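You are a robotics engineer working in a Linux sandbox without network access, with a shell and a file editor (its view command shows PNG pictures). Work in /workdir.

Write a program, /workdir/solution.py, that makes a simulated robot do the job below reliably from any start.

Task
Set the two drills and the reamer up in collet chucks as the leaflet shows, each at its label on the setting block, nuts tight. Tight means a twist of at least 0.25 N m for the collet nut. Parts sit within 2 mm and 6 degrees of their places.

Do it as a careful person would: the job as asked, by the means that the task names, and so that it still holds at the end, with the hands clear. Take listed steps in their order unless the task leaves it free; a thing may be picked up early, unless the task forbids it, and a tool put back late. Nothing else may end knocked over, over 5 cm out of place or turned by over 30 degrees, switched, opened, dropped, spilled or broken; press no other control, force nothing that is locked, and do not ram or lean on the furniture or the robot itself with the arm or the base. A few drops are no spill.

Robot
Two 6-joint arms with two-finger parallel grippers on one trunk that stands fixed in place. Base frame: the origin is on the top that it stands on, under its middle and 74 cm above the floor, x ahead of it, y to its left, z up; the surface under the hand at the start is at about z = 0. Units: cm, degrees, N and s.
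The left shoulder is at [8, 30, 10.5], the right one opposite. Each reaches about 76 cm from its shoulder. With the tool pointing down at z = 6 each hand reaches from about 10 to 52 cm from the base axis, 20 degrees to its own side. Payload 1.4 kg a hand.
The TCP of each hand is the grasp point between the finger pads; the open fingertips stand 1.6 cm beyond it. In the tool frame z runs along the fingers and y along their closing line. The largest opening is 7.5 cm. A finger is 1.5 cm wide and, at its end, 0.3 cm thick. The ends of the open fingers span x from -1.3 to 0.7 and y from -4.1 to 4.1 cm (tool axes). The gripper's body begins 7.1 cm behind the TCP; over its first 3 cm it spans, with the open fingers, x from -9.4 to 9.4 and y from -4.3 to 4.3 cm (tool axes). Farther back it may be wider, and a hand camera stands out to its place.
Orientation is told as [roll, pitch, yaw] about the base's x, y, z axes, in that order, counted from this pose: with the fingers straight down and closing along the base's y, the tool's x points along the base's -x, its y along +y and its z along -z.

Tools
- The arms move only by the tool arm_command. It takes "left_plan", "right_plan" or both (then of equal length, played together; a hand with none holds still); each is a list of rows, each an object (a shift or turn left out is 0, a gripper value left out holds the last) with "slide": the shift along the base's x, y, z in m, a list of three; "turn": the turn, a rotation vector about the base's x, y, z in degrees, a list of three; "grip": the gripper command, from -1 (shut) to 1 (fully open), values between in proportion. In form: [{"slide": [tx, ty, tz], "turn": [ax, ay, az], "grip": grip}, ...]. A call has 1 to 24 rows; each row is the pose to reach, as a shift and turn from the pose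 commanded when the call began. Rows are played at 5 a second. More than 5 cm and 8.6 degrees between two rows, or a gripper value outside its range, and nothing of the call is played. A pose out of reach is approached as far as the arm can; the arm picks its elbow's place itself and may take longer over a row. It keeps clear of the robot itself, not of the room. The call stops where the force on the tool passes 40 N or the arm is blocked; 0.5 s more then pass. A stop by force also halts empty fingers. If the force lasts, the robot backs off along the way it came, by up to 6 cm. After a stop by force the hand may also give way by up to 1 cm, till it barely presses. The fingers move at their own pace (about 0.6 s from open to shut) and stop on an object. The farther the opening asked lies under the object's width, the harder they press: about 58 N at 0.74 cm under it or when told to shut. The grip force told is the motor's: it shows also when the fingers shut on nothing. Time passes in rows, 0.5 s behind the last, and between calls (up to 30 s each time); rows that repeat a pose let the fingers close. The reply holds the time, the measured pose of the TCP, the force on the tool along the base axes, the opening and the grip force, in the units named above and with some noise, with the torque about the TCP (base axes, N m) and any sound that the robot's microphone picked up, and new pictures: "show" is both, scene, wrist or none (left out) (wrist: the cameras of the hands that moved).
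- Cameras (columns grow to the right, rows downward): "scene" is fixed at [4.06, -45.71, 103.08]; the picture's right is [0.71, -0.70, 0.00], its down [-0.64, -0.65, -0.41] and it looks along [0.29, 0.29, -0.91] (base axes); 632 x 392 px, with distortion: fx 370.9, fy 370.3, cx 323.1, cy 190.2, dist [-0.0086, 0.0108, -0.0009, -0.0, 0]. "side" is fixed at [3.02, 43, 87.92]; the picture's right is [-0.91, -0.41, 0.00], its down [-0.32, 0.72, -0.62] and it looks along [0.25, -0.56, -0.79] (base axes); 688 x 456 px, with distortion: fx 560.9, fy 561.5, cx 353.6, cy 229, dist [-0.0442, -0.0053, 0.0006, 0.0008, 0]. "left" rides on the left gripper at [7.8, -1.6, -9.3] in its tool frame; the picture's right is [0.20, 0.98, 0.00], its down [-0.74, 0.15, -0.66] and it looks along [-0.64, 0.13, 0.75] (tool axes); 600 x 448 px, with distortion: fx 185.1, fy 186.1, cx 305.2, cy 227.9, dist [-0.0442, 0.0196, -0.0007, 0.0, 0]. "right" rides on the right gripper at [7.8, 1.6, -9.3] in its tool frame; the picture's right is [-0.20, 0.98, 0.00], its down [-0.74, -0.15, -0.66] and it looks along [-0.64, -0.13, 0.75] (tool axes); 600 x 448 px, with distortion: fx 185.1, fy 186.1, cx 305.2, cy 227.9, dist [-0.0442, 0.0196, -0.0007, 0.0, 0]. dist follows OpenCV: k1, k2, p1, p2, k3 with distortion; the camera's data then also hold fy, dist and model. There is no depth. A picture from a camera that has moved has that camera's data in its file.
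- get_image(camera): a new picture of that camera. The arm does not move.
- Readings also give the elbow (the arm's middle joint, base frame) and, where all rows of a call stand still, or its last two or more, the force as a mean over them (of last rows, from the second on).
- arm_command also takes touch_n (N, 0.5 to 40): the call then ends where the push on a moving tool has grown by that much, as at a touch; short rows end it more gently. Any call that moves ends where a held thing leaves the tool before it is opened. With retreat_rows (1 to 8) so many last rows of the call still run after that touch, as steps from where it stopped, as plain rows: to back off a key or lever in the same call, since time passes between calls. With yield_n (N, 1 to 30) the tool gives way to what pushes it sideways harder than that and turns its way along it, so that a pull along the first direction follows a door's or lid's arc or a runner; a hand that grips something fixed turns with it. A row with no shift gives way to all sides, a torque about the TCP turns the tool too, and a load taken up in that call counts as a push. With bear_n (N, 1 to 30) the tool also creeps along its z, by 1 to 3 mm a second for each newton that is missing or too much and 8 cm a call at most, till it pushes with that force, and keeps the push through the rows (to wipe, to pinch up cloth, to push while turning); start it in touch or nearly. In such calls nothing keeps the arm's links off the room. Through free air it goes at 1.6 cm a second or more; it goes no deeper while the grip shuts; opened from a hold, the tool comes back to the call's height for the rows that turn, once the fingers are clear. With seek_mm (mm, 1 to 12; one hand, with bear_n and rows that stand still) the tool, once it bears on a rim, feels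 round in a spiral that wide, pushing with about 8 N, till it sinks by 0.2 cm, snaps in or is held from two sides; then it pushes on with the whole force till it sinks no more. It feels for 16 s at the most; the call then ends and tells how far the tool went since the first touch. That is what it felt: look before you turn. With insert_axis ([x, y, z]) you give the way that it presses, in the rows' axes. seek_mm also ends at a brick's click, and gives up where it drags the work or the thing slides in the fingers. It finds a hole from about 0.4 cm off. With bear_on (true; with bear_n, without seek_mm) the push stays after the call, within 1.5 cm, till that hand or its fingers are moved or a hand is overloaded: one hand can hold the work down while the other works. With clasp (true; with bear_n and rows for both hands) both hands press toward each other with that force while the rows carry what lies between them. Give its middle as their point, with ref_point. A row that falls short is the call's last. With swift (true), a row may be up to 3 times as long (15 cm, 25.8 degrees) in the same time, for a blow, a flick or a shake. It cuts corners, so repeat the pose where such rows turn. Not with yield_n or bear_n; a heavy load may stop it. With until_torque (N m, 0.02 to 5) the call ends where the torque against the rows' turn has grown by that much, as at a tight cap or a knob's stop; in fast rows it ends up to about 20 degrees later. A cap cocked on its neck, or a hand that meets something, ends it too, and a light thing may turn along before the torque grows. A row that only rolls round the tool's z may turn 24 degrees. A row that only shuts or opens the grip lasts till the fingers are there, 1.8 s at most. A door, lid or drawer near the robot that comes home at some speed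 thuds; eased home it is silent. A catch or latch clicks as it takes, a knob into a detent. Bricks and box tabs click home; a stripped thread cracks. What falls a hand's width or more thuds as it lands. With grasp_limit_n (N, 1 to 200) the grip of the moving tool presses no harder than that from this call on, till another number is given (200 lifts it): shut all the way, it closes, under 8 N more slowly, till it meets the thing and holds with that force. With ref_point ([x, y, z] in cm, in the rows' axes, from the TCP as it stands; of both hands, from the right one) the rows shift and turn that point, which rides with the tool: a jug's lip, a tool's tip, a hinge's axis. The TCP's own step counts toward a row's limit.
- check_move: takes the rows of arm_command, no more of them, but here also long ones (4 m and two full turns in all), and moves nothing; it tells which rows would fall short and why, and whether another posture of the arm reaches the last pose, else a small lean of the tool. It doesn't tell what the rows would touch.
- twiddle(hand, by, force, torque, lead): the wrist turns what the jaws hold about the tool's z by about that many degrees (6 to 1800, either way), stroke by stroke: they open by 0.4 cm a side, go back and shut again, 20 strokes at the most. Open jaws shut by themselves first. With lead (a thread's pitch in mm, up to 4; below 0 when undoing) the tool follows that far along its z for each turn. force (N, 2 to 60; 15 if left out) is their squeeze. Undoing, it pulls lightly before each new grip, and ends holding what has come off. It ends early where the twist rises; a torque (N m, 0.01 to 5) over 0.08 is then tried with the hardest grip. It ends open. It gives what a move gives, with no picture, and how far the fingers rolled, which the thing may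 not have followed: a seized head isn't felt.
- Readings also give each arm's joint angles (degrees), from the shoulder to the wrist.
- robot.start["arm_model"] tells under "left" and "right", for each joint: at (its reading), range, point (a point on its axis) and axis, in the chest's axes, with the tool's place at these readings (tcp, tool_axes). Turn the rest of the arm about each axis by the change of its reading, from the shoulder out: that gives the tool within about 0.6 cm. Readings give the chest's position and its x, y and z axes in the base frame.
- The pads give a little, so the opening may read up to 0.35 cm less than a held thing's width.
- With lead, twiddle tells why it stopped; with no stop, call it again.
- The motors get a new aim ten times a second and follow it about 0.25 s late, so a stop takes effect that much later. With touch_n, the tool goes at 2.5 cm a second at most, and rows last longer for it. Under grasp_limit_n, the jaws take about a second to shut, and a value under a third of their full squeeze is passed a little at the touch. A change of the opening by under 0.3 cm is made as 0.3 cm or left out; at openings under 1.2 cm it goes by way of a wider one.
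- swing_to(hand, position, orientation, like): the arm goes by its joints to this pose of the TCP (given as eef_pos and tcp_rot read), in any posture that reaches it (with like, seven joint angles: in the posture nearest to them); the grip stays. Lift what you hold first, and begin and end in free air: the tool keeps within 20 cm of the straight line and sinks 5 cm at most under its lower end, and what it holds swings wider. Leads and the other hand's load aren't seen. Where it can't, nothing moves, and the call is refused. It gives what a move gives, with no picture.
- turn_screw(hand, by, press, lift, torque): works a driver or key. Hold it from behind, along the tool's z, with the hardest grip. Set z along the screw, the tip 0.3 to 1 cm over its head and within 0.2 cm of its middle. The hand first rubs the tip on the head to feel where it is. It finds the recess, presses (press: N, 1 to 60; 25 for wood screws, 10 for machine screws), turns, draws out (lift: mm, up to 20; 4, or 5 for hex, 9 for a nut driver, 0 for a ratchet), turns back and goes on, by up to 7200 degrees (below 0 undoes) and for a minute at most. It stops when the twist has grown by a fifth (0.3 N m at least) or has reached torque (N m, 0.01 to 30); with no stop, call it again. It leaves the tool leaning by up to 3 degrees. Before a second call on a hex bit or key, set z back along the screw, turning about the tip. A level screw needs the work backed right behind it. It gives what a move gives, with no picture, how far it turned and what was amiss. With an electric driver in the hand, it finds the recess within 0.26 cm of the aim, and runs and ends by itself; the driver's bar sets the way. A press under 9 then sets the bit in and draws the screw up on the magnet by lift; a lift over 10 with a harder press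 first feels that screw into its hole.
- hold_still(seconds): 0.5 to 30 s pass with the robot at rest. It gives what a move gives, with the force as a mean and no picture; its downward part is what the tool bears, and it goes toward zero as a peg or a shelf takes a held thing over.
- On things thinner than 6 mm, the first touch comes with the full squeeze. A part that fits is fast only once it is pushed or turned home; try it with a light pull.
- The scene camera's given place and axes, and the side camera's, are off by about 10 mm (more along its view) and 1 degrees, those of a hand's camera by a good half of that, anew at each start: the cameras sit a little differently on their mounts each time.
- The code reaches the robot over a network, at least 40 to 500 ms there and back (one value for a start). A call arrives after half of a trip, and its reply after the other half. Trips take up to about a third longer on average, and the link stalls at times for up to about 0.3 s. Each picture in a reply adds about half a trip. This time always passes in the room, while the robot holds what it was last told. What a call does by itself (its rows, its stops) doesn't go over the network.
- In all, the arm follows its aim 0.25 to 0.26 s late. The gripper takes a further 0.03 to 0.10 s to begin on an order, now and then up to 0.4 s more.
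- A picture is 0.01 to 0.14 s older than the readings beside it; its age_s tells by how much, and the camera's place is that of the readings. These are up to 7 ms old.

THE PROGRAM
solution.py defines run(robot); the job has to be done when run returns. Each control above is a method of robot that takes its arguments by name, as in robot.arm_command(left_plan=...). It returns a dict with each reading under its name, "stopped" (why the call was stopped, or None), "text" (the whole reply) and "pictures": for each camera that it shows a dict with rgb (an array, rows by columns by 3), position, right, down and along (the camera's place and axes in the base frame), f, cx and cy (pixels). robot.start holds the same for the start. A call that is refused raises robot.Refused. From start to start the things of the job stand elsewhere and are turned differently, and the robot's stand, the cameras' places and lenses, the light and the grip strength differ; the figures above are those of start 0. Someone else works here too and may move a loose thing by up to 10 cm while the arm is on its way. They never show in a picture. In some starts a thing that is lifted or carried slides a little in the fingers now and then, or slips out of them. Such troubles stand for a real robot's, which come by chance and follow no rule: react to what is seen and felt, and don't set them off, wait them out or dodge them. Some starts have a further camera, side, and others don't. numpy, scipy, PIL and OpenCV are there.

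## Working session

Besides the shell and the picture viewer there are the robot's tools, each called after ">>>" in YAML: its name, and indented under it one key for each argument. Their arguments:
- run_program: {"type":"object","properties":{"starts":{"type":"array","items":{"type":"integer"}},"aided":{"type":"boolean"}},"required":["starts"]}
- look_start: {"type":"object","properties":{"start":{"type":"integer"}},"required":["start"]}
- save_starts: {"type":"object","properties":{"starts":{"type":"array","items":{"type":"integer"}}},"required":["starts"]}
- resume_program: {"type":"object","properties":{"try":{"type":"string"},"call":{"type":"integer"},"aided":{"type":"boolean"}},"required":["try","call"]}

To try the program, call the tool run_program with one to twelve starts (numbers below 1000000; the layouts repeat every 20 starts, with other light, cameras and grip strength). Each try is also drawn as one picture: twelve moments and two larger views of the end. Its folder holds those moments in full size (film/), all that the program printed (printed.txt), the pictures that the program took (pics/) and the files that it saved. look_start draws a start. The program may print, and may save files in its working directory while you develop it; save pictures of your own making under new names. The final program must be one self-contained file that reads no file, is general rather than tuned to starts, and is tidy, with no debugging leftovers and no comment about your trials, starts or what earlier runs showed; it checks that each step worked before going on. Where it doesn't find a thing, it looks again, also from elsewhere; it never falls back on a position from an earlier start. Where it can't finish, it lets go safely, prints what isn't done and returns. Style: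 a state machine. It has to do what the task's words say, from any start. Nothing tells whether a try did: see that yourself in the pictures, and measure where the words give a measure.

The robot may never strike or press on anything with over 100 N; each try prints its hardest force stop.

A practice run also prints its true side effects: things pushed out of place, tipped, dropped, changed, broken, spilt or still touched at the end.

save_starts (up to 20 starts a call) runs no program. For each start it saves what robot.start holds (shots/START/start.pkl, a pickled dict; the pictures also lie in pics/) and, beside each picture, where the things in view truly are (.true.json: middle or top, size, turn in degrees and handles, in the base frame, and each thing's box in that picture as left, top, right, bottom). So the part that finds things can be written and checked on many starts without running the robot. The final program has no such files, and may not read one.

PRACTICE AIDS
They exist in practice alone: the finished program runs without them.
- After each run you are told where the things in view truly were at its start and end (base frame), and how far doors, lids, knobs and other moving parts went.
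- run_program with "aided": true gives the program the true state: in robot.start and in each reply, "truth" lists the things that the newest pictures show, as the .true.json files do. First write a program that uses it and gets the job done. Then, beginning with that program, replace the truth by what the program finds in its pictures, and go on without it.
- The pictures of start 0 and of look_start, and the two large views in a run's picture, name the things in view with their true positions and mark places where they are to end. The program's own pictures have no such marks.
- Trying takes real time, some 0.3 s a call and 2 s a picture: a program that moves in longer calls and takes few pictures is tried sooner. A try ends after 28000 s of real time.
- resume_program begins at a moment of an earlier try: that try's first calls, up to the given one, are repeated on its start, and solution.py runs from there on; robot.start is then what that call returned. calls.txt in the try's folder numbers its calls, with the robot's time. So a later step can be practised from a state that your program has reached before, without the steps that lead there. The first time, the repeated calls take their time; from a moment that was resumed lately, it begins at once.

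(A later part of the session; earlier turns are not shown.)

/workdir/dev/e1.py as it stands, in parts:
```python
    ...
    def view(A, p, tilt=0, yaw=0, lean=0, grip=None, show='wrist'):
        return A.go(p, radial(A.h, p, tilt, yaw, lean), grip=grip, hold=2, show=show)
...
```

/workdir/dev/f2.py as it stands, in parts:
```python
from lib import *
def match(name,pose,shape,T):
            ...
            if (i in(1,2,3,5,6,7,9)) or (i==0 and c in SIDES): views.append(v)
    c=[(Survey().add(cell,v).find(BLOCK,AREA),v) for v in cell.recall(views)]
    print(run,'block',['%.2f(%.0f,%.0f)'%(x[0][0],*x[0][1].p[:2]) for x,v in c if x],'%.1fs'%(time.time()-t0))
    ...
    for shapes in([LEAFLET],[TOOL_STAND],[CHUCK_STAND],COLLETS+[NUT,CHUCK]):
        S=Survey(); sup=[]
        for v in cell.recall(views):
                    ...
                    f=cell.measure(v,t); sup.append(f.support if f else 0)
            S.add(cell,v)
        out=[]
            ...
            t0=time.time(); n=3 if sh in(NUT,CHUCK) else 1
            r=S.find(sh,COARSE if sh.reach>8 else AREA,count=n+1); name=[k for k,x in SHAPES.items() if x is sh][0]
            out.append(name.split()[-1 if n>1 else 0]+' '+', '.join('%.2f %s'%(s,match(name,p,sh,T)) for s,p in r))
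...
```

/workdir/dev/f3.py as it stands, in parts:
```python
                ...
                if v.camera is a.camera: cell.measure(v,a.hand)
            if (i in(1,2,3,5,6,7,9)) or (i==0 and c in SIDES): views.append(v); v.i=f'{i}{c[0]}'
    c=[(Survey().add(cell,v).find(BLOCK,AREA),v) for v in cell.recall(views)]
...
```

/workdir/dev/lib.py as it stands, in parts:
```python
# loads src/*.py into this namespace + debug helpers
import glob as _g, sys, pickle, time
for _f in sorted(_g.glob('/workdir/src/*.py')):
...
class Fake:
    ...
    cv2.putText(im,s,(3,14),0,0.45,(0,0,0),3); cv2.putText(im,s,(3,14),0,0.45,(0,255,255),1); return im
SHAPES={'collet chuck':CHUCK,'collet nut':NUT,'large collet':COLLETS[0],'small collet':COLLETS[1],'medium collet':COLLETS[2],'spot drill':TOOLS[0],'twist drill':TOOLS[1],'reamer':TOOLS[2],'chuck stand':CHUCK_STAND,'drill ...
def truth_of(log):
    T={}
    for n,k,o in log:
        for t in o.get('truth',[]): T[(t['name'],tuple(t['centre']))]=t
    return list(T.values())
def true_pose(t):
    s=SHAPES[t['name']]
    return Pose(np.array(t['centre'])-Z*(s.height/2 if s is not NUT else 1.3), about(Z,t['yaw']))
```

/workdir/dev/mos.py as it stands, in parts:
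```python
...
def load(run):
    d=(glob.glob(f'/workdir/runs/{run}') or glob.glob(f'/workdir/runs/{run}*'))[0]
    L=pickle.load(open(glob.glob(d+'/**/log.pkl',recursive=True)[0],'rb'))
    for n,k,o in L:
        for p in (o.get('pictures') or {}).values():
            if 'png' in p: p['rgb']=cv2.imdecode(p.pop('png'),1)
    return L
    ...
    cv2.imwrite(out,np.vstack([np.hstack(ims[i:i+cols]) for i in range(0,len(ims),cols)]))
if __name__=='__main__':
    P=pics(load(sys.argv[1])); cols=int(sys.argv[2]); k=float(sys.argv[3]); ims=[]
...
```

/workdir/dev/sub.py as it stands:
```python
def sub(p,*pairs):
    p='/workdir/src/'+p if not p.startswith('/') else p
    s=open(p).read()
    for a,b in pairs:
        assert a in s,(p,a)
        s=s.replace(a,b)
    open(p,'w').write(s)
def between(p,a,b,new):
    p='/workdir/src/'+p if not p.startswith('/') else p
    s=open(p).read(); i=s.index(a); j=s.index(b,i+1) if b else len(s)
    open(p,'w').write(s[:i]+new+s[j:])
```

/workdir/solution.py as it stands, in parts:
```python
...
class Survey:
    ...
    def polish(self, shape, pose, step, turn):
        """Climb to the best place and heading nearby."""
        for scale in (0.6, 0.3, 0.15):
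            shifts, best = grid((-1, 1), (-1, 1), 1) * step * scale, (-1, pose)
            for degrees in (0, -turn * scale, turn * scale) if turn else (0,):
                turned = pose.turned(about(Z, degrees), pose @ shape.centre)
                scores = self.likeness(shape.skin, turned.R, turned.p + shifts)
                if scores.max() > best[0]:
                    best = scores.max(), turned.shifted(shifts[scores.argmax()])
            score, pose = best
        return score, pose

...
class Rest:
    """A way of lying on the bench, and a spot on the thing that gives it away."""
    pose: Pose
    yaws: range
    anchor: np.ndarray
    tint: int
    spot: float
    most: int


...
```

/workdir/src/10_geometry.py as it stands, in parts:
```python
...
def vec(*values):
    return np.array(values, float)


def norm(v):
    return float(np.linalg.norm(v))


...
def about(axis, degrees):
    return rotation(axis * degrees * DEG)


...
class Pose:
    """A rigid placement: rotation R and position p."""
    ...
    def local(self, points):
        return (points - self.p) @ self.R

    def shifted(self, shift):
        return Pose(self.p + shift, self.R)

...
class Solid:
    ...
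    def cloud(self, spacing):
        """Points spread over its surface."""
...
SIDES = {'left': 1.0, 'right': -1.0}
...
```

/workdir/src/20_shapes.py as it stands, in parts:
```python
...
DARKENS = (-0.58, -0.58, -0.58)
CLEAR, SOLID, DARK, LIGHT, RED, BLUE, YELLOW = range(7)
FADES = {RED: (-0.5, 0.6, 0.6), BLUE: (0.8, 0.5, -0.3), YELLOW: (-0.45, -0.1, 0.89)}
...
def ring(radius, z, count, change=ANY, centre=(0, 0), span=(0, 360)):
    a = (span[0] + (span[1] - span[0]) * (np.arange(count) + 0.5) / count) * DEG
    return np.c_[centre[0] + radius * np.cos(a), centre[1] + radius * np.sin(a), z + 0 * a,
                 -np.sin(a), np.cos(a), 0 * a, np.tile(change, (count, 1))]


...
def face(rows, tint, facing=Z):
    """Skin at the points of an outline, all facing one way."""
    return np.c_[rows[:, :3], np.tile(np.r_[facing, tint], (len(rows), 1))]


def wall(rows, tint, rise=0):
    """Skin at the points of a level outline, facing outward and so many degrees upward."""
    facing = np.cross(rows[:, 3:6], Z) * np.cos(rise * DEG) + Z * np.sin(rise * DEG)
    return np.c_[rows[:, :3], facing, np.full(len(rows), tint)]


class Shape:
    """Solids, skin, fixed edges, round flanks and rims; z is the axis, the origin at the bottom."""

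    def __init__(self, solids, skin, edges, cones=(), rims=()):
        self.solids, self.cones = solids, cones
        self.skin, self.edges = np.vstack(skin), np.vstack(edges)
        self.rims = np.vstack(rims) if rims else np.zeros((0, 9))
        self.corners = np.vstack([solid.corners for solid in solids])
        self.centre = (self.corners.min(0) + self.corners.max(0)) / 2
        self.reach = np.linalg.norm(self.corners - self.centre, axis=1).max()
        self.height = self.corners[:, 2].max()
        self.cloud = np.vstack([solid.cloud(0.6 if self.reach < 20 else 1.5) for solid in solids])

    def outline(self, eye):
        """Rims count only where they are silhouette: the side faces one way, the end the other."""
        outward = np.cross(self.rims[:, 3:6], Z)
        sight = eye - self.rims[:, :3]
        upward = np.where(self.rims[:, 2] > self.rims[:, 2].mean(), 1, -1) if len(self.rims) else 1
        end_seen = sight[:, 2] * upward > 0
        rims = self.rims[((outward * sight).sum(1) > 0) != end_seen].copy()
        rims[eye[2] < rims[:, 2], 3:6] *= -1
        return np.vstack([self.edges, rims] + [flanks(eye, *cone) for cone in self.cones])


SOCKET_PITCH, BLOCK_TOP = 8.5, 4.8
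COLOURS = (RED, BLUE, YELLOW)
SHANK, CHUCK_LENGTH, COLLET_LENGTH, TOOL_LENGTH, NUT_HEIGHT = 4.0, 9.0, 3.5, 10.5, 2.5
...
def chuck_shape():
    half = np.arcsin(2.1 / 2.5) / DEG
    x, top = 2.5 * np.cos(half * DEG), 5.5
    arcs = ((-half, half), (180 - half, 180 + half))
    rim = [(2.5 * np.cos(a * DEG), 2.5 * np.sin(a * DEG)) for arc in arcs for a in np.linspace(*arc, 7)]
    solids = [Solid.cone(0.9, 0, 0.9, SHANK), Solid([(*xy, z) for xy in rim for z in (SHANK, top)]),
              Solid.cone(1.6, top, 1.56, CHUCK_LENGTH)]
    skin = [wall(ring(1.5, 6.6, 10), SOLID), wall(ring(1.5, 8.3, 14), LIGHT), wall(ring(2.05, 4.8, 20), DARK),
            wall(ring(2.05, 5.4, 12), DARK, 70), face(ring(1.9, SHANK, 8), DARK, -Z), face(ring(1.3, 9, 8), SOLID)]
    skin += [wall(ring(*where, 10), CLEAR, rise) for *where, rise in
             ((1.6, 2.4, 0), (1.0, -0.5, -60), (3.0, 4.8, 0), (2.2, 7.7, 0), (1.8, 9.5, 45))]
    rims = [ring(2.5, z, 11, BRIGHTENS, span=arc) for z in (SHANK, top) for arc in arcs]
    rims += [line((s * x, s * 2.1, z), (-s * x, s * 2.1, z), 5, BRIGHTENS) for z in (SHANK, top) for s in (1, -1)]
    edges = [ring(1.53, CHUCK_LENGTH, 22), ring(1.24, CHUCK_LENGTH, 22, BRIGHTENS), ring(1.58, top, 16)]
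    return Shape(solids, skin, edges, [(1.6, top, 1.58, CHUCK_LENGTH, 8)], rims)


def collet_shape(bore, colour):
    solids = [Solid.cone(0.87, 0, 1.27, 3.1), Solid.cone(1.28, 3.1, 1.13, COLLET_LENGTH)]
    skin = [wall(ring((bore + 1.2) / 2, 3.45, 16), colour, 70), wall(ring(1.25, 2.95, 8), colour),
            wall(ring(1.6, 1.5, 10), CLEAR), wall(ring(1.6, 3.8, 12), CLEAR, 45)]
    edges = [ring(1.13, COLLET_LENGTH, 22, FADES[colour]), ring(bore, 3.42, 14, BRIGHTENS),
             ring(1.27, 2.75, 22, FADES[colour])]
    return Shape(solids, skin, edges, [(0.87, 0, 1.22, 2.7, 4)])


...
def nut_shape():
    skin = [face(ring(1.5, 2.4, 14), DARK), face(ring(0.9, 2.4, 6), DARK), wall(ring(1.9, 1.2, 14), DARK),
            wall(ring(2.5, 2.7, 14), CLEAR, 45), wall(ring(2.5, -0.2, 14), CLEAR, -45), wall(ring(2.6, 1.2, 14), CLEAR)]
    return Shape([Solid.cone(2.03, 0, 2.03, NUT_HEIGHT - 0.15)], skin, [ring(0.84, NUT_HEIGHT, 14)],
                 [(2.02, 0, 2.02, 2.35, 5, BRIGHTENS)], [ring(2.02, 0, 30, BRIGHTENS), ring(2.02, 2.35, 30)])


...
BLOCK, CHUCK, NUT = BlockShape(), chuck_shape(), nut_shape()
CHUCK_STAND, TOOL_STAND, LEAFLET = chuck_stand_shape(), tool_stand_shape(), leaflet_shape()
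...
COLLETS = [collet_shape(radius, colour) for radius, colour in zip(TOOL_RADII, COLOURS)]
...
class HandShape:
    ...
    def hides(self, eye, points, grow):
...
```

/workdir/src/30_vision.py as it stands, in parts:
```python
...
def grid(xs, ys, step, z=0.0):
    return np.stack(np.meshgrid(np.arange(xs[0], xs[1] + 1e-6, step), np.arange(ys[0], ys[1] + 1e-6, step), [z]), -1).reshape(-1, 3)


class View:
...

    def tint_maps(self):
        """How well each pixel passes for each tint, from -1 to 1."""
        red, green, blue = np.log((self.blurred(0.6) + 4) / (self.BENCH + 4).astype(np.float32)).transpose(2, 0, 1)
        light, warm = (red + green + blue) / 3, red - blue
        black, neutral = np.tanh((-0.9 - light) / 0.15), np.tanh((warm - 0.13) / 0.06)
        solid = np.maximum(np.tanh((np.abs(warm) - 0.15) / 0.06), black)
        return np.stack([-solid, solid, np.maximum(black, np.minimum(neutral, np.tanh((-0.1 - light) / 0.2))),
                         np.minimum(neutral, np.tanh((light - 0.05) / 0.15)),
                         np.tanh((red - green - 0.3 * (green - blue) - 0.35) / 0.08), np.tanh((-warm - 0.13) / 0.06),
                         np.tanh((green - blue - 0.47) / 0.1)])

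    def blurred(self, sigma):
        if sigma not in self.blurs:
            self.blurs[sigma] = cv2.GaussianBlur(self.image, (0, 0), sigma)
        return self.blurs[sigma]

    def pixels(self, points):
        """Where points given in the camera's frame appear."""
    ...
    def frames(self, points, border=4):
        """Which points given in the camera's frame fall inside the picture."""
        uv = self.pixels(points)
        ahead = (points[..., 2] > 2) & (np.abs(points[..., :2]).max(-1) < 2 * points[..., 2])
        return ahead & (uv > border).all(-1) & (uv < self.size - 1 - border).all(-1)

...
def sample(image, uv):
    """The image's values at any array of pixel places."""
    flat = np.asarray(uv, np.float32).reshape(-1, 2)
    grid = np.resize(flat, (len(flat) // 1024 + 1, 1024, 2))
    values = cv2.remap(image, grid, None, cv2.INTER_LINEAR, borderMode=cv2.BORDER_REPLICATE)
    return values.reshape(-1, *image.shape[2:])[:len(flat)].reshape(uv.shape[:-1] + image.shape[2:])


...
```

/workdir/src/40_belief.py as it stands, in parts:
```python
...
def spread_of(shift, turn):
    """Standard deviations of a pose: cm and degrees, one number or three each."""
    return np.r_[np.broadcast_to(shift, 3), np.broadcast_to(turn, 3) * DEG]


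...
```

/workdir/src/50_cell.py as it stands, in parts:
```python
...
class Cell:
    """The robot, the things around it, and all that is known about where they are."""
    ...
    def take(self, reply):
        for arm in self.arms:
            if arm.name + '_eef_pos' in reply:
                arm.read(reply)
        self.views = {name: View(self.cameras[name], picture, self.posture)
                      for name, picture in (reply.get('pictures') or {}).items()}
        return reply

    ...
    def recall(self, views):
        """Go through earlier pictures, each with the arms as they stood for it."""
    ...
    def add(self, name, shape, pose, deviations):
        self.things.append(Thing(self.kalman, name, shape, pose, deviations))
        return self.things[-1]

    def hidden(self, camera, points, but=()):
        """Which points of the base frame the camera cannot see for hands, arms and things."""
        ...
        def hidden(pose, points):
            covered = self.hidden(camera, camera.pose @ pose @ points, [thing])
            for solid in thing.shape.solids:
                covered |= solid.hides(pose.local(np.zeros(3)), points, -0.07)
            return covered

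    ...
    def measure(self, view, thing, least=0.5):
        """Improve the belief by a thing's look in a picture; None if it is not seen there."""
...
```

View /workdir/v/o.png

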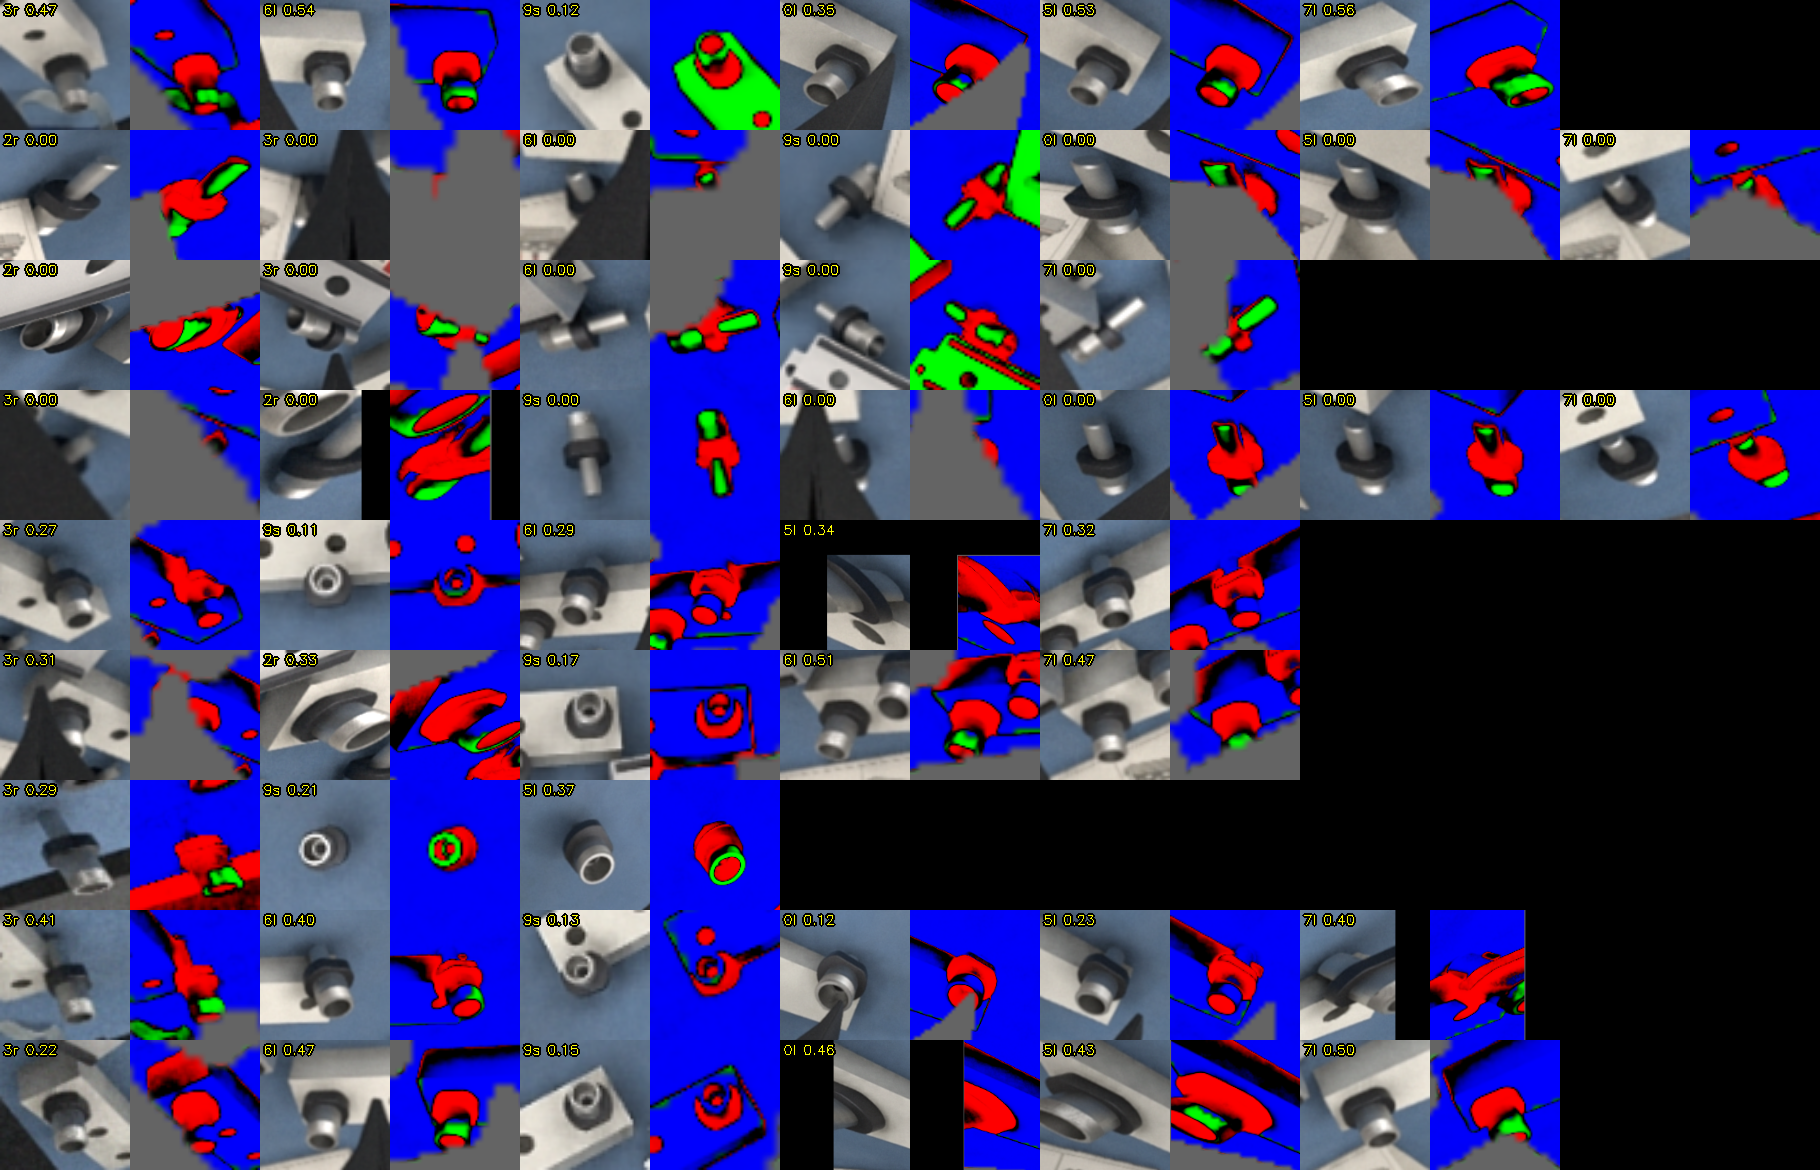

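```bash
cd /workdir && python3 - <<'E'
exec(open('/workdir/dev/sub.py').read())
sub('20_shapes.py',
("CLEAR, SOLID, DARK, LIGHT, RED, BLUE, YELLOW = range(7)","CLEAR, SOLID, SHINY, LIGHT, DARK, BLACK, RED, BLUE, YELLOW = range(9)"),
("""        self.cloud = np.vstack([solid.cloud(0.6 if self.reach < 20 else 1.5) for solid in solids])
""","""        self.cloud = np.vstack([solid.cloud(0.6 if self.reach < 20 else 1.5) for solid in solids])
        self.shown = np.array([self.showing(way) for way in SIGHT_LINES], np.float32)

    def showing(self, way):
        \"\"\"How much each point of the skin counts when seen from one direction.\"\"\"
        points, halo = self.skin[:, :3], self.skin[:, 6] == CLEAR
        ends = points - way * 50 * halo[:, None] + way * 0.45 * ~halo[:, None]
        covered = np.any([np.where(halo, solid.hides(way * 900, ends, 0.15), solid.hides(way * 900, ends, -0.1))
                          for solid in self.solids], 0)
        return ~covered * np.where(halo, 1, np.maximum(self.skin[:, 3:6] @ way, 0))
"""),
("class Shape:","""def sphere(count):
    z, a = np.linspace(-1, 1, count), np.arange(count) * 2.39996
    return np.c_[np.sqrt(1 - z * z) * np.cos(a), np.sqrt(1 - z * z) * np.sin(a), z]


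SIGHT_LINES = sphere(160)


class Shape:"""),
("""wall(ring(2.05, 4.8, 20), DARK),
            wall(ring(2.05, 5.4, 12), DARK, 70), face(ring(1.9, SHANK, 8), DARK, -Z), face(ring(1.3, 9, 8), SOLID)]
""","""wall(ring(2.05, 4.8, 20), BLACK),
            face(ring(1.95, 5.4, 14), BLACK), face(ring(1.7, SHANK, 10), BLACK, -Z), face(ring(1.35, 9, 8), SOLID),
            wall(ring(0.7, 0.7, 8), SHINY), wall(ring(0.7, 2.2, 8), SHINY)]
"""),
("(1.0, -0.5, -60), (3.0, 4.8, 0), (2.2, 7.7, 0), (1.8, 9.5, 45))]","(1.0, -0.6, -60), (3.0, 3.9, 0), (3.0, 5.7, 0), (2.2, 7.7, 0), (1.8, 9.6, 45))]"),
("wall(ring(1.9, 1.2, 14), DARK)","wall(ring(1.9, 1.2, 14), BLACK)"),
("            wall(ring(1.6, 1.5, 10), CLEAR),","            wall(ring(0.85, 1.2, 10), SHINY), wall(ring(1.6, 1.5, 10), CLEAR),"),
)
between('30_vision.py',"        black, neutral =","    def blurred",'''        deep, neutral = np.tanh((-0.9 - light) / 0.15), np.tanh((warm - 0.13) / 0.06)
        solid = np.maximum(np.tanh((np.abs(warm) - 0.15) / 0.06), deep)
        dark, black = (np.maximum(deep, np.minimum(neutral, np.tanh((level - light) / 0.2))) for level in (-0.1, -0.45))
        return np.stack([-solid, solid, solid, np.minimum(neutral, np.tanh((light - 0.05) / 0.15)), dark, black,
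                         np.tanh((red - green - 0.3 * (green - blue) - 0.35) / 0.08), np.tanh((-warm - 0.13) / 0.06),
                         np.tanh((green - blue - 0.47) / 0.1)])

''')
E
cat > src/45_search.py <<'E'
# ---------------------------------------------------------------- searching pictures for things

@dataclass
class Rest:
    """A way of lying on the bench, and a spot on the thing that gives it away."""
    pose: Pose
    yaws: range
    anchor: np.ndarray
    tint: int
    spot: float
    most: int


ON_SIDE = about(X, 90)
RESTS = {BLOCK: [Rest(Pose(), range(0, 360, 4), vec(-3.02, -3.94, BLOCK_TOP), BLUE, 0.35, 30)],
         CHUCK_STAND: [Rest(Pose(), range(0, 180, 9), vec(0, 0, 4.6), LIGHT, 2.8, 500)],
         TOOL_STAND: [Rest(Pose(), range(0, 360, 12), vec(0, 0, 2.5), LIGHT, 4.0, 400)],
         LEAFLET: [Rest(Pose(), range(-150, -20, 6), vec(0, -8.2, 3), LIGHT, 1.0, 900)],
         NUT: [Rest(Pose(), range(1), vec(0, 0, 2.4), DARK, 1.4, 1000)],
         CHUCK: [Rest(Pose(0.3 * Z), range(0, 180, 60), vec(0, 0, 5), BLACK, 1.9, 500),
                 Rest(Pose(2.3 * Z, ON_SIDE), range(0, 360, 24), vec(0, 0, 4.8), BLACK, 0.7, 300)]}
RESTS.update({collet: [Rest(Pose(0.1 * Z), range(1), vec(0, 0, 3.5), colour, 0.8, 200),
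                       Rest(Pose(0.87 * Z, about(X, 82.5)), range(0, 360, 20), vec(0, 0, 3.2), colour, 0.4, 60)]
              for collet, colour in zip(COLLETS, COLOURS)})


class Sight:
    """A picture prepared for searching: known things and the arms tell nothing, stands are background."""

    def __init__(self, cell, view, but=()):
        self.view, self.pose = view, view.camera.pose
        self.stands = [thing for thing in cell.things if thing.shape in (CHUCK_STAND, TOOL_STAND) and thing not in but]
        width, height = view.size.astype(int)
        uv = grid((1.5, width), (1.5, height), 4)[:, :2]
        rays = view.rays(uv) @ self.pose.R.T
        ends = self.pose.p + rays * (self.pose.p[2] / np.maximum(-rays[:, 2], 0.1))[:, None]

        def mask(ignored, grow):
            small = cell.hidden(view.camera, ends, ignored).reshape(len(np.unique(uv[:, 1])), -1)
            return cv2.dilate(cv2.resize(small.astype(np.float32), (width, height)), np.ones((grow, grow)))

        maps = view.tint_maps()
        told = np.repeat(1 - mask([*but, *self.stands], 5)[None], len(maps), 0)
        told[:, [0, -1]] = told[:, :, [0, -1]] = 0
        on_stand = mask([thing for thing in cell.things if thing not in self.stands], 3)
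        maps[CLEAR] += on_stand * (-maps[BLACK] - maps[CLEAR])
        told[[SOLID, SHINY, LIGHT, DARK]] *= 1 - on_stand
        self.atlas = np.stack([maps * told, told], -1).reshape(-1, width, 2)

    def shows(self, points):
        shown = self.view.frames(self.pose.local(points), -40)
        for stand in self.stands:
            for solid in stand.shape.solids:
                shown &= ~solid.hides(stand.pose.local(self.pose.p), stand.pose.local(points), -0.3)
        return shown

    def read(self, places, offsets, tints):
        """Agreement with the tints, and how much is told, at the offsets from each place."""
        points = self.pose.local(places).astype(np.float32)[:, None] + (offsets @ self.pose.R).astype(np.float32)
        uv = np.clip(self.view.pixels(points), 0, self.view.size - 1)
        uv[..., 1] += tints * self.view.size[1]
        sharpness = np.minimum(self.view.focal[0] / np.linalg.norm(places - self.pose.p, axis=1) / 6, 1)
        return sample(self.atlas, uv) * sharpness[:, None, None]


def likeness(sights, shape, R, places):
    """From -1 to 1: how well a shape, turned by R, fits the pictures at each of the places."""
    tints = shape.skin[:, 6]
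    shine = np.where(tints == SHINY, np.clip(2 * shape.skin[:, 3:6] @ R[2], 0, 1), 1)
    groups = np.c_[tints != CLEAR, tints == CLEAR] * shine[:, None]
    sums = np.zeros((len(places), 2, 2))
    for sight in sights:
        near = sight.shows(places + R @ shape.centre)
        if near.any():
            ways = (sight.pose.p - places[near]) @ R - shape.centre
            weight = shape.shown[(ways @ SIGHT_LINES.T).argmax(1)]
            values = sight.read(places[near], shape.skin[:, :3] @ R.T, tints) * weight[..., None]
            sums[near] += values.transpose(0, 2, 1) @ groups / (weight @ groups + 0.1)[:, None]
    body, around = (sums[:, 0] / (sums[:, 1] + 0.25)).T
    return body - 0.4 * np.maximum(body - around, 0)


def patches(sights, places, radius, tint):
    """From -1 to 1: how well a level ring at each of the places shows one tint."""
    sums = np.zeros((len(places), 2))
    for sight in sights:
        near = sight.shows(places)
        if near.any():
            sums[near] += sight.read(places[near], ring(radius, 0, 8)[:, :3], np.full(8, tint)).mean(1)
    return sums[:, 0] / (sums[:, 1] + 0.25)


def polish(sights, shape, pose, turn):
    """Climb to the best place and heading nearby."""
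    for scale in (0.6, 0.3, 0.15):
        shifts, best = grid((-1, 1), (-1, 1), 1) * scale, (-2, pose)
        for degrees in (0, -turn * scale, turn * scale) if turn else (0,):
            turned = pose.turned(about(Z, degrees), pose @ shape.centre)
            scores = likeness(sights, shape, turned.R, turned.p + shifts)
            if scores.max() > best[0]:
                best = scores.max(), turned.shifted(shifts[scores.argmax()])
        score, pose = best
    return score, pose


def search(sights, shape, places, count=1):
    """The likeliest poses of a shape resting at any of the places on the bench, with their scores."""
    found = []
    for rest in RESTS[shape]:
        anchors = places + Z * (rest.pose @ rest.anchor)[2]
        scores = patches(sights, anchors, rest.spot, rest.tint)
        anchors, scores = anchors[scores > -0.5], scores[scores > -0.5]
        if not len(anchors):
            continue
        if shape.reach < 8:
            scores -= np.maximum(patches(sights, anchors, 4.5, rest.tint) + 0.3, 0)
        anchors = anchors[np.argsort(-scores)[:rest.most]]
        turns = [about(Z, yaw) @ rest.pose.R for yaw in rest.yaws]
        scores = np.array([likeness(sights, shape, R, anchors - R @ rest.anchor) for R in turns])
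        best, scores = scores.argmax(0), scores.max(0)
        for _ in range(2 * count + 2):
            i = scores.argmax()
            if scores[i] < 0.05:
                break
            pose = Pose(anchors[i] - turns[best[i]] @ rest.anchor, turns[best[i]])
            found.append(polish(sights, shape, pose, rest.yaws.step if len(turns) > 1 else 0))
            scores[np.linalg.norm(anchors - anchors[i], axis=1) < 0.3 * shape.reach + 0.8] = -1
    chosen = []
    for score, pose in sorted(found, key=lambda item: -item[0]):
        if all(norm((pose @ shape.centre - other @ shape.centre)[:2]) > 3.9 for _, other in chosen):
            chosen.append((score, pose))
    return chosen[:count]


E
cd dev; sed -i 's/Survey().add(cell,v).find(BLOCK,AREA)/search([Sight(cell,v)],BLOCK,AREA)/; s/S=Survey();/S=[];/; s/S.add(cell,v)/S.append(Sight(cell,v))/; s/S.find(sh,COARSE if sh.reach>8 else AREA,count=n+1)/search(S,sh,COARSE if sh.reach>8 else AREA,n+1)/' f2.py; sed -i 's/^from lib/import os; os.environ["OMP_NUM_THREADS"]="1"; os.environ["OPENBLAS_NUM_THREADS"]="1"\nfrom lib/' f2.py; time python3 f2.py
```

```text
005_start2 block ['0.63(41,-20)', '0.27(26,49)', '0.59(40,-19)', '0.55(42,-18)', '0.62(40,-19)'] 1.1s
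    leaflet 0.67 0.5/-1, 0.52 X(73,-2)    drill 0.85 0.9/1, 0.53 X(19,-58)    chuck 0.76 0.6/0, 0.45 X(21,-58)
    large 0.60 0.5, 0.14 X(41,-14) | small 0.36 X(34,47), 0.13 X(44,-16) | medium 0.49 0.4, 0.41 X(48,17) | nut 0.88 0.5, 0.87 0.3, 0.81 0.2, 0.29 X(24,9) | chuck 0.71 0.4/15, 0.69 0.4/19, 0.58 0.2/63, 0.41 X(50,12)
005_start17 block ['0.22(62,41)', '0.77(26,-18)', '0.69(25,-18)', '0.45(25,-17)', '0.66(25,-17)'] 1.1s
    leaflet 0.76 0.5/-3, 0.53 X(57,-30)    drill 0.84 0.3/1, 0.62 X(35,14)    chuck 0.88 0.3/0, 0.62 3.8/0
    large 0.72 0.1, 0.47 X(28,-32) | small 0.46 0.2, 0.40 X(23,-31) | medium 0.67 0.2, 0.47 X(28,-32) | nut 0.86 0.2, 0.65 0.5, 0.59 0.1, 0.45 X(48,-60) | chuck 0.75 0.3/58, 0.71 0.1/-54, 0.54 0.3/37, 0.40 X(63,-42)
006_start20 block ['0.64(31,-17)', '0.66(30,-19)', '0.51(32,-19)', '0.61(30,-18)'] 1.1s
    leaflet 0.85 0.6/0, 0.54 X(65,-13)    drill 0.86 0.4/-2, 0.56 3.8/-2    chuck 0.73 0.4/-2, 0.55 X(41,6)
    large 0.77 0.7, 0.33 X(29,-33) | small 0.62 0.5, 0.32 X(13,49) | medium 0.48 0.7, 0.35 X(54,-3) | nut 0.84 0.3, 0.73 0.6, 0.69 0.6, 0.36 X(54,-61) | chuck 0.75 0.4/-60, 0.71 0.6, 0.39 X(14,40), 0.36 1.6
006_start25 block ['0.12(53,34)', '0.67(26,-23)', '0.32(26,-20)', '0.65(24,-26)'] 1.2s
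    leaflet 0.73 0.9/-1, 0.49 X(61,-39)    drill 0.84 0.7/1, 0.62 X(35,11)    chuck 0.91 0.0/0, 0.51 3.9/1
    large 0.75 0.9, 0.52 X(28,-37) | small 0.55 X(24,-38), 0.52 1.1 | medium 0.55 X(24,-38), 0.48 0.8 | nut 0.71 0.6, 0.66 0.7, 0.61 0.7, 0.43 X(64,-68) | chuck 0.62 0.3/49, 0.52 0.4/-70, 0.29 X(61,-67), 0.29 X(49,-64)
006_start33 block ['0.63(31,-18)', '0.65(31,-17)', '0.22(30,-15)', '0.62(31,-18)'] 1.1s
    leaflet 0.84 1.5/0, 0.59 X(74,-41)    drill 0.83 0.5/0, 0.40 X(41,5)    chuck 0.71 0.6/0, 0.51 X(65,-41)
    large 0.80 0.5, 0.14 X(34,-9) | small 0.51 0.4, 0.31 X(13,48) | medium 0.74 0.5, 0.39 X(41,-55) | nut 0.84 0.5, 0.78 0.5, 0.65 0.8, 0.46 X(54,11) | chuck 0.76 0.4, 0.67 0.4/-60, 0.58 0.3/78, 0.30 X(52,-61)
006_start34 block ['0.66(31,-7)', '0.61(31,-9)', '0.64(29,-8)'] 1.1s
    leaflet 0.83 1.7/0, 0.63 X(64,-27)    drill 0.74 1.0/3, 0.52 X(33,-24)    chuck 0.62 0.7/0, 0.43 X(44,20)
    large 0.81 1.1, 0.48 X(32,-21) | small 0.47 1.2, 0.20 X(55,3) | medium 0.74 1.0, 0.19 X(33,-9) | nut 0.77 0.5, 0.65 0.6, 0.55 0.7, 0.43 X(52,-52) | chuck 0.74 0.5/88, 0.60 0.6/-31, 0.32 X(68,-44), 0.32 X(52,-51)
006_start35 block ['0.08(67,33)', '0.73(30,-18)', '0.77(32,-16)', '0.53(30,-17)', '0.14(29,-38)', '0.46(33,-17)'] 1.1s
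    leaflet 0.76 0.8/1, 0.52 X(67,-2)    drill 0.89 0.5/0, 0.66 X(44,12)    chuck 0.80 0.7/0, 0.57 3.8/-1
    large 0.75 0.6, 0.25 X(56,8) | small 0.43 0.6, 0.26 X(56,8) | medium 0.61 0.5, 0.37 X(32,-31) | nut 0.79 0.1, 0.75 0.1, 0.62 0.3, 0.41 X(52,9) | chuck 0.69 0.2, 0.68 0.1/-4, 0.28 X(64,-62), 0.22 X(50,48)
real	1m6.253s
user	1m5.760s
sys	0m0.894s
```

```bash
cd /workdir && python3 - <<'E'
exec(open('/workdir/dev/sub.py').read())
sub('45_search.py',
("groups = np.c_[tints != CLEAR, tints == CLEAR] * shine[:, None]\n    sums = np.zeros((len(places), 2, 2))","groups = np.c_[tints != CLEAR, tints == CLEAR, tints == RESTS[shape][0].tint] * shine[:, None]\n    sums = np.zeros((len(places), 2, 3))"),
("""    body, around = (sums[:, 0] / (sums[:, 1] + 0.25)).T
    return body - 0.4 * np.maximum(body - around, 0)""","""    body, around, telltale = (sums[:, 0] / (sums[:, 1] + 0.25)).T
    return body - 0.4 * np.maximum(body - around, 0) - 0.6 * np.maximum(body - telltale, 0)"""))
sub('/workdir/dev/lib.py',("import glob as _g","import os; os.environ['OPENBLAS_NUM_THREADS']='1'\nimport glob as _g"))
E
cd dev; cat > f4.py <<'E'
from lib import *
AREA=grid((4,68),(-70,48),.6)
def prep(run):
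    L=load(run); T=truth_of(L); cell=Cell(Fake(L[0][2])); views=[]
    for i,(n,k,o) in enumerate(L[:10]):
        cell.take(o)
        for c,v in cell.views.items():
            for a in cell.arms:
                if v.camera is a.camera: cell.measure(v,a.hand)
            if (i in(1,2,3,5,6,7,9)) or (i==0 and c in SIDES): views.append(v); v.i=f'{i}{c[0]}'
    c=[(search([Sight(cell,v)],BLOCK,AREA),v) for v in cell.recall(views)]
    s,p=max((x[0] for x,v in c if x),key=lambda x:x[0])
    block=cell.add('block',BLOCK,p,spread_of((1.5,1.5,.02),(.02,.02,3)))
    views.sort(key=lambda v:-max([x[0][0] for x,w in c if x and w is v]+[0]))
    for t in T:
        if 'stand' in t['name'] or t['name']=='leaflet': cell.add(t['name'],SHAPES[t['name']],true_pose(t),spread_of((.1,.1,.02),(.02,.02,.5)))
    for rep in range(2):
      S=[]
      for v in cell.recall(views):
        for t in cell.things[1:]:
            if t.shape is not LEAFLET: cell.measure(v,t)
        S.append(Sight(cell,v))
    return cell,S,T
if __name__=='__main__':
  for run in sys.argv[1:]:
    cell,S,T=prep(run)
    for t in T:
        if t['name']!='collet chuck': continue
        c=np.array(t['centre'])*(1,1,0); pl=c+grid((-1,1),(-1,1),.5); rest=RESTS[CHUCK][t['tilt']>45]; A=pl+Z*(rest.pose@rest.anchor)[2]
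        best=max(((likeness(S,CHUCK,R,A-R@rest.anchor),y,R) for y in range(0,360,12) for R in [about(Z,y)@rest.pose.R]),key=lambda x:x[0].max())
        a=A[best[0].argmax()][None]; R=best[2]
        print(run,t['centre'],t['tilt'],'like %.2f'%best[0].max(),'patch black %.2f dark %.2f outer %.2f'%(patches(S,a,rest.spot,BLACK)[0],patches(S,a,rest.spot,DARK)[0],patches(S,a,4.5,DARK)[0]),['%s %.2f'%(s.view.i,likeness([s],CHUCK,R,a-R@rest.anchor)[0]) for s in S if s.shows(a)[0]])
E
python3 f4.py 006_start20 006_start25 006_start34 006_start35
```

```text
006_start20 [46.1, 18.6, 5.1] 0 like 0.73 patch black 0.31 dark 0.09 outer -0.74 ['3r 0.53', '9s 0.23', '6l 0.59', '0l 0.53', '5l 0.61', '7l 0.60']
006_start20 [52.5, 0.5, 2.4] 90 like 0.68 patch black 0.39 dark 0.73 outer -0.57 ['3r -0.02', '2r 0.59', '9s 0.53', '6l 0.02', '0l 0.42', '5l 0.36', '7l 0.35']
006_start20 [37.5, -6.8, 2.4] 70 like 0.36 patch black -0.36 dark -0.05 outer -0.72 ['3r 0.16', '2r 0.31', '9s 0.26', '6l 0.24', '7l 0.02']
006_start25 [51.2, 11.3, 4.5] 0 like 0.55 patch black 0.29 dark 0.57 outer -0.84 ['3r 0.35', '9s 0.20', '7l 0.40', '0l 0.46', '2r 0.23', '5l 0.43', '6l 0.00']
006_start25 [21.6, 4.9, 2.1] 90 like 0.21 patch black -0.07 dark 0.60 outer -0.75 ['3r 0.20', '9s -0.28', '7l 0.42', '6l 0.23']
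006_start25 [41.1, -16.7, 4.5] 0 like 0.49 patch black 0.23 dark 0.60 outer -0.76 ['3r 0.46', '9s -0.11', '7l 0.01', '0r 0.34', '2r 0.45', '6l 0.38']
006_start34 [27.9, 42.4, 4.5] 0 like 0.27 patch black -0.10 dark 0.19 outer -0.74 ['3r 0.36', '9s -0.14', '0l 0.22', '5l 0.28']
006_start34 [40.5, 24.8, 5.1] 1 like 0.57 patch black 0.22 dark 0.61 outer -0.73 ['3r 0.49', '9s -0.01', '6l 0.54', '0l 0.26', '5l 0.51', '7l 0.46']
006_start34 [40.4, 7.8, 5.1] 0 like 0.74 patch black 0.40 dark -0.00 outer -0.72 ['3r 0.48', '9s 0.16', '6l 0.61', '0l 0.53', '5l 0.57', '7l 0.60']
006_start35 [26.6, 30.9, 4.5] 0 like 0.22 patch black -0.13 dark 0.53 outer -0.83 ['3r 0.33', '6l 0.17', '9s -0.02', '5l 0.18']
006_start35 [52.2, 9.1, 2.4] 90 like 0.66 patch black -0.03 dark 0.59 outer -0.70 ['3r 0.44', '2r 0.34', '6l 0.03', '9s 0.36', '7l 0.31', '0l 0.52', '5l 0.46']
006_start35 [37.8, -1.0, 5.0] 3 like 0.67 patch black 0.34 dark 0.55 outer -0.77 ['3r 0.52', '2r 0.30', '6l 0.66', '9s -0.10', '7l 0.61']
```

```bash
cd /workdir && python3 - <<'E'
exec(open('/workdir/dev/sub.py').read())
sub('20_shapes.py',("LIGHT, DARK, BLACK, RED, BLUE, YELLOW = range(9)","LIGHT, DARK, RED, BLUE, YELLOW = range(8)"),("BLACK","DARK"))
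between('30_vision.py',"    def tint_maps","    def blurred",'''    def tint_maps(self, shaded):
        """How well each pixel passes for each tint, from -1 to 1; where shaded, dark means darker."""
        red, green, blue = np.log((self.blurred(0.6) + 4) / (self.BENCH + 4).astype(np.float32)).transpose(2, 0, 1)
        light, warm = (red + green + blue) / 3, red - blue
        black, neutral = np.tanh((-0.9 - light) / 0.15), np.tanh((warm - 0.13) / 0.06)
        solid = np.maximum(np.tanh((np.abs(warm) - 0.15) / 0.06), black)
        dark = np.maximum(black, np.minimum(neutral, np.tanh((-0.3 * shaded - light) / (0.2 + 0.15 * shaded))))
        return np.stack([-solid, solid, solid, np.minimum(neutral, np.tanh((light - 0.05) / 0.15)), dark,
                         np.tanh((red - green - 0.3 * (green - blue) - 0.35) / 0.08), np.tanh((-warm - 0.13) / 0.06),
                         np.tanh((green - blue - 0.47) / 0.1)])

''')
sub('45_search.py',("""        maps = view.tint_maps()
""","""        on_stand = mask([thing for thing in cell.things if thing not in self.stands], 3)
        maps = view.tint_maps(on_stand)
"""),("""        on_stand = mask([thing for thing in cell.things if thing not in self.stands], 3)
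        maps[CLEAR] += on_stand * (-maps[BLACK] - maps[CLEAR])
        told[[SOLID, SHINY, LIGHT, DARK]]""","""        maps[CLEAR] += on_stand * (-maps[DARK] - maps[CLEAR])
        told[[SOLID, SHINY, LIGHT]]"""),("BLACK","DARK"),("DARK, 0.7, 300","DARK, 1.0, 400"))
E
cd dev; python3 f2.py | grep large
```

```text
    large 0.60 0.5, 0.05 X(30,-10) | small 0.30 X(33,46), 0.13 0.4 | medium 0.49 0.4, 0.16 X(48,17) | nut 0.90 0.4, 0.89 0.5, 0.82 0.2, 0.33 X(38,7) | chuck 0.79 0.4/-74, 0.75 0.3/69, 0.63 0.6/45, 0.37 X(14,48)
    large 0.68 0.1, 0.19 X(28,-32) | small 0.46 0.2, 0.23 X(65,37) | medium 0.67 0.2, 0.19 X(28,-32) | nut 0.88 0.2, 0.75 0.3, 0.64 0.1, 0.54 X(45,-71) | chuck 0.80 0.3/58, 0.78 0.1/-81, 0.75 0.3/79, 0.56 X(65,-42)
    large 0.77 0.7 | small 0.60 0.7, 0.08 X(28,-31) | medium 0.49 0.8 | nut 0.88 0.5, 0.83 0.6, 0.79 0.5, 0.45 X(53,-61) | chuck 0.76 0.4/-69, 0.71 0.4, 0.53 1.1, 0.39 2.9
    large 0.75 0.7, 0.22 X(28,-37) | small 0.52 0.3, 0.21 X(27,-38) | medium 0.48 0.4, 0.14 X(47,-12) | nut 0.80 0.5, 0.77 0.8, 0.70 0.6, 0.49 X(48,-66) | chuck 0.71 0.6/-34, 0.70 1.0, 0.69 0.3/-11, 0.43 X(60,-68)
    large 0.79 0.5, 0.11 X(32,-32) | small 0.50 0.4, 0.11 X(32,-32) | medium 0.74 0.4, 0.45 X(41,-55) | nut 0.89 0.3, 0.86 0.5, 0.75 0.7, 0.52 X(55,11) | chuck 0.78 0.3, 0.69 0.3/-24, 0.68 0.2/87, 0.39 X(52,-62)
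    large 0.81 1.1 | small 0.45 1.0 | medium 0.73 1.0 | nut 0.85 0.5, 0.77 0.5, 0.68 0.3, 0.50 X(52,-51) | chuck 0.74 0.4/88, 0.71 0.5/-43, 0.67 0.1/72, 0.40 X(68,-49)
    large 0.75 0.6 | small 0.43 0.6 | medium 0.61 0.5, 0.12 X(55,-31) | nut 0.86 0.1, 0.83 0.2, 0.70 0.3, 0.48 X(52,9) | chuck 0.73 0.2/43, 0.72 0.2, 0.71 0.2/-82, 0.46 X(68,12)
```

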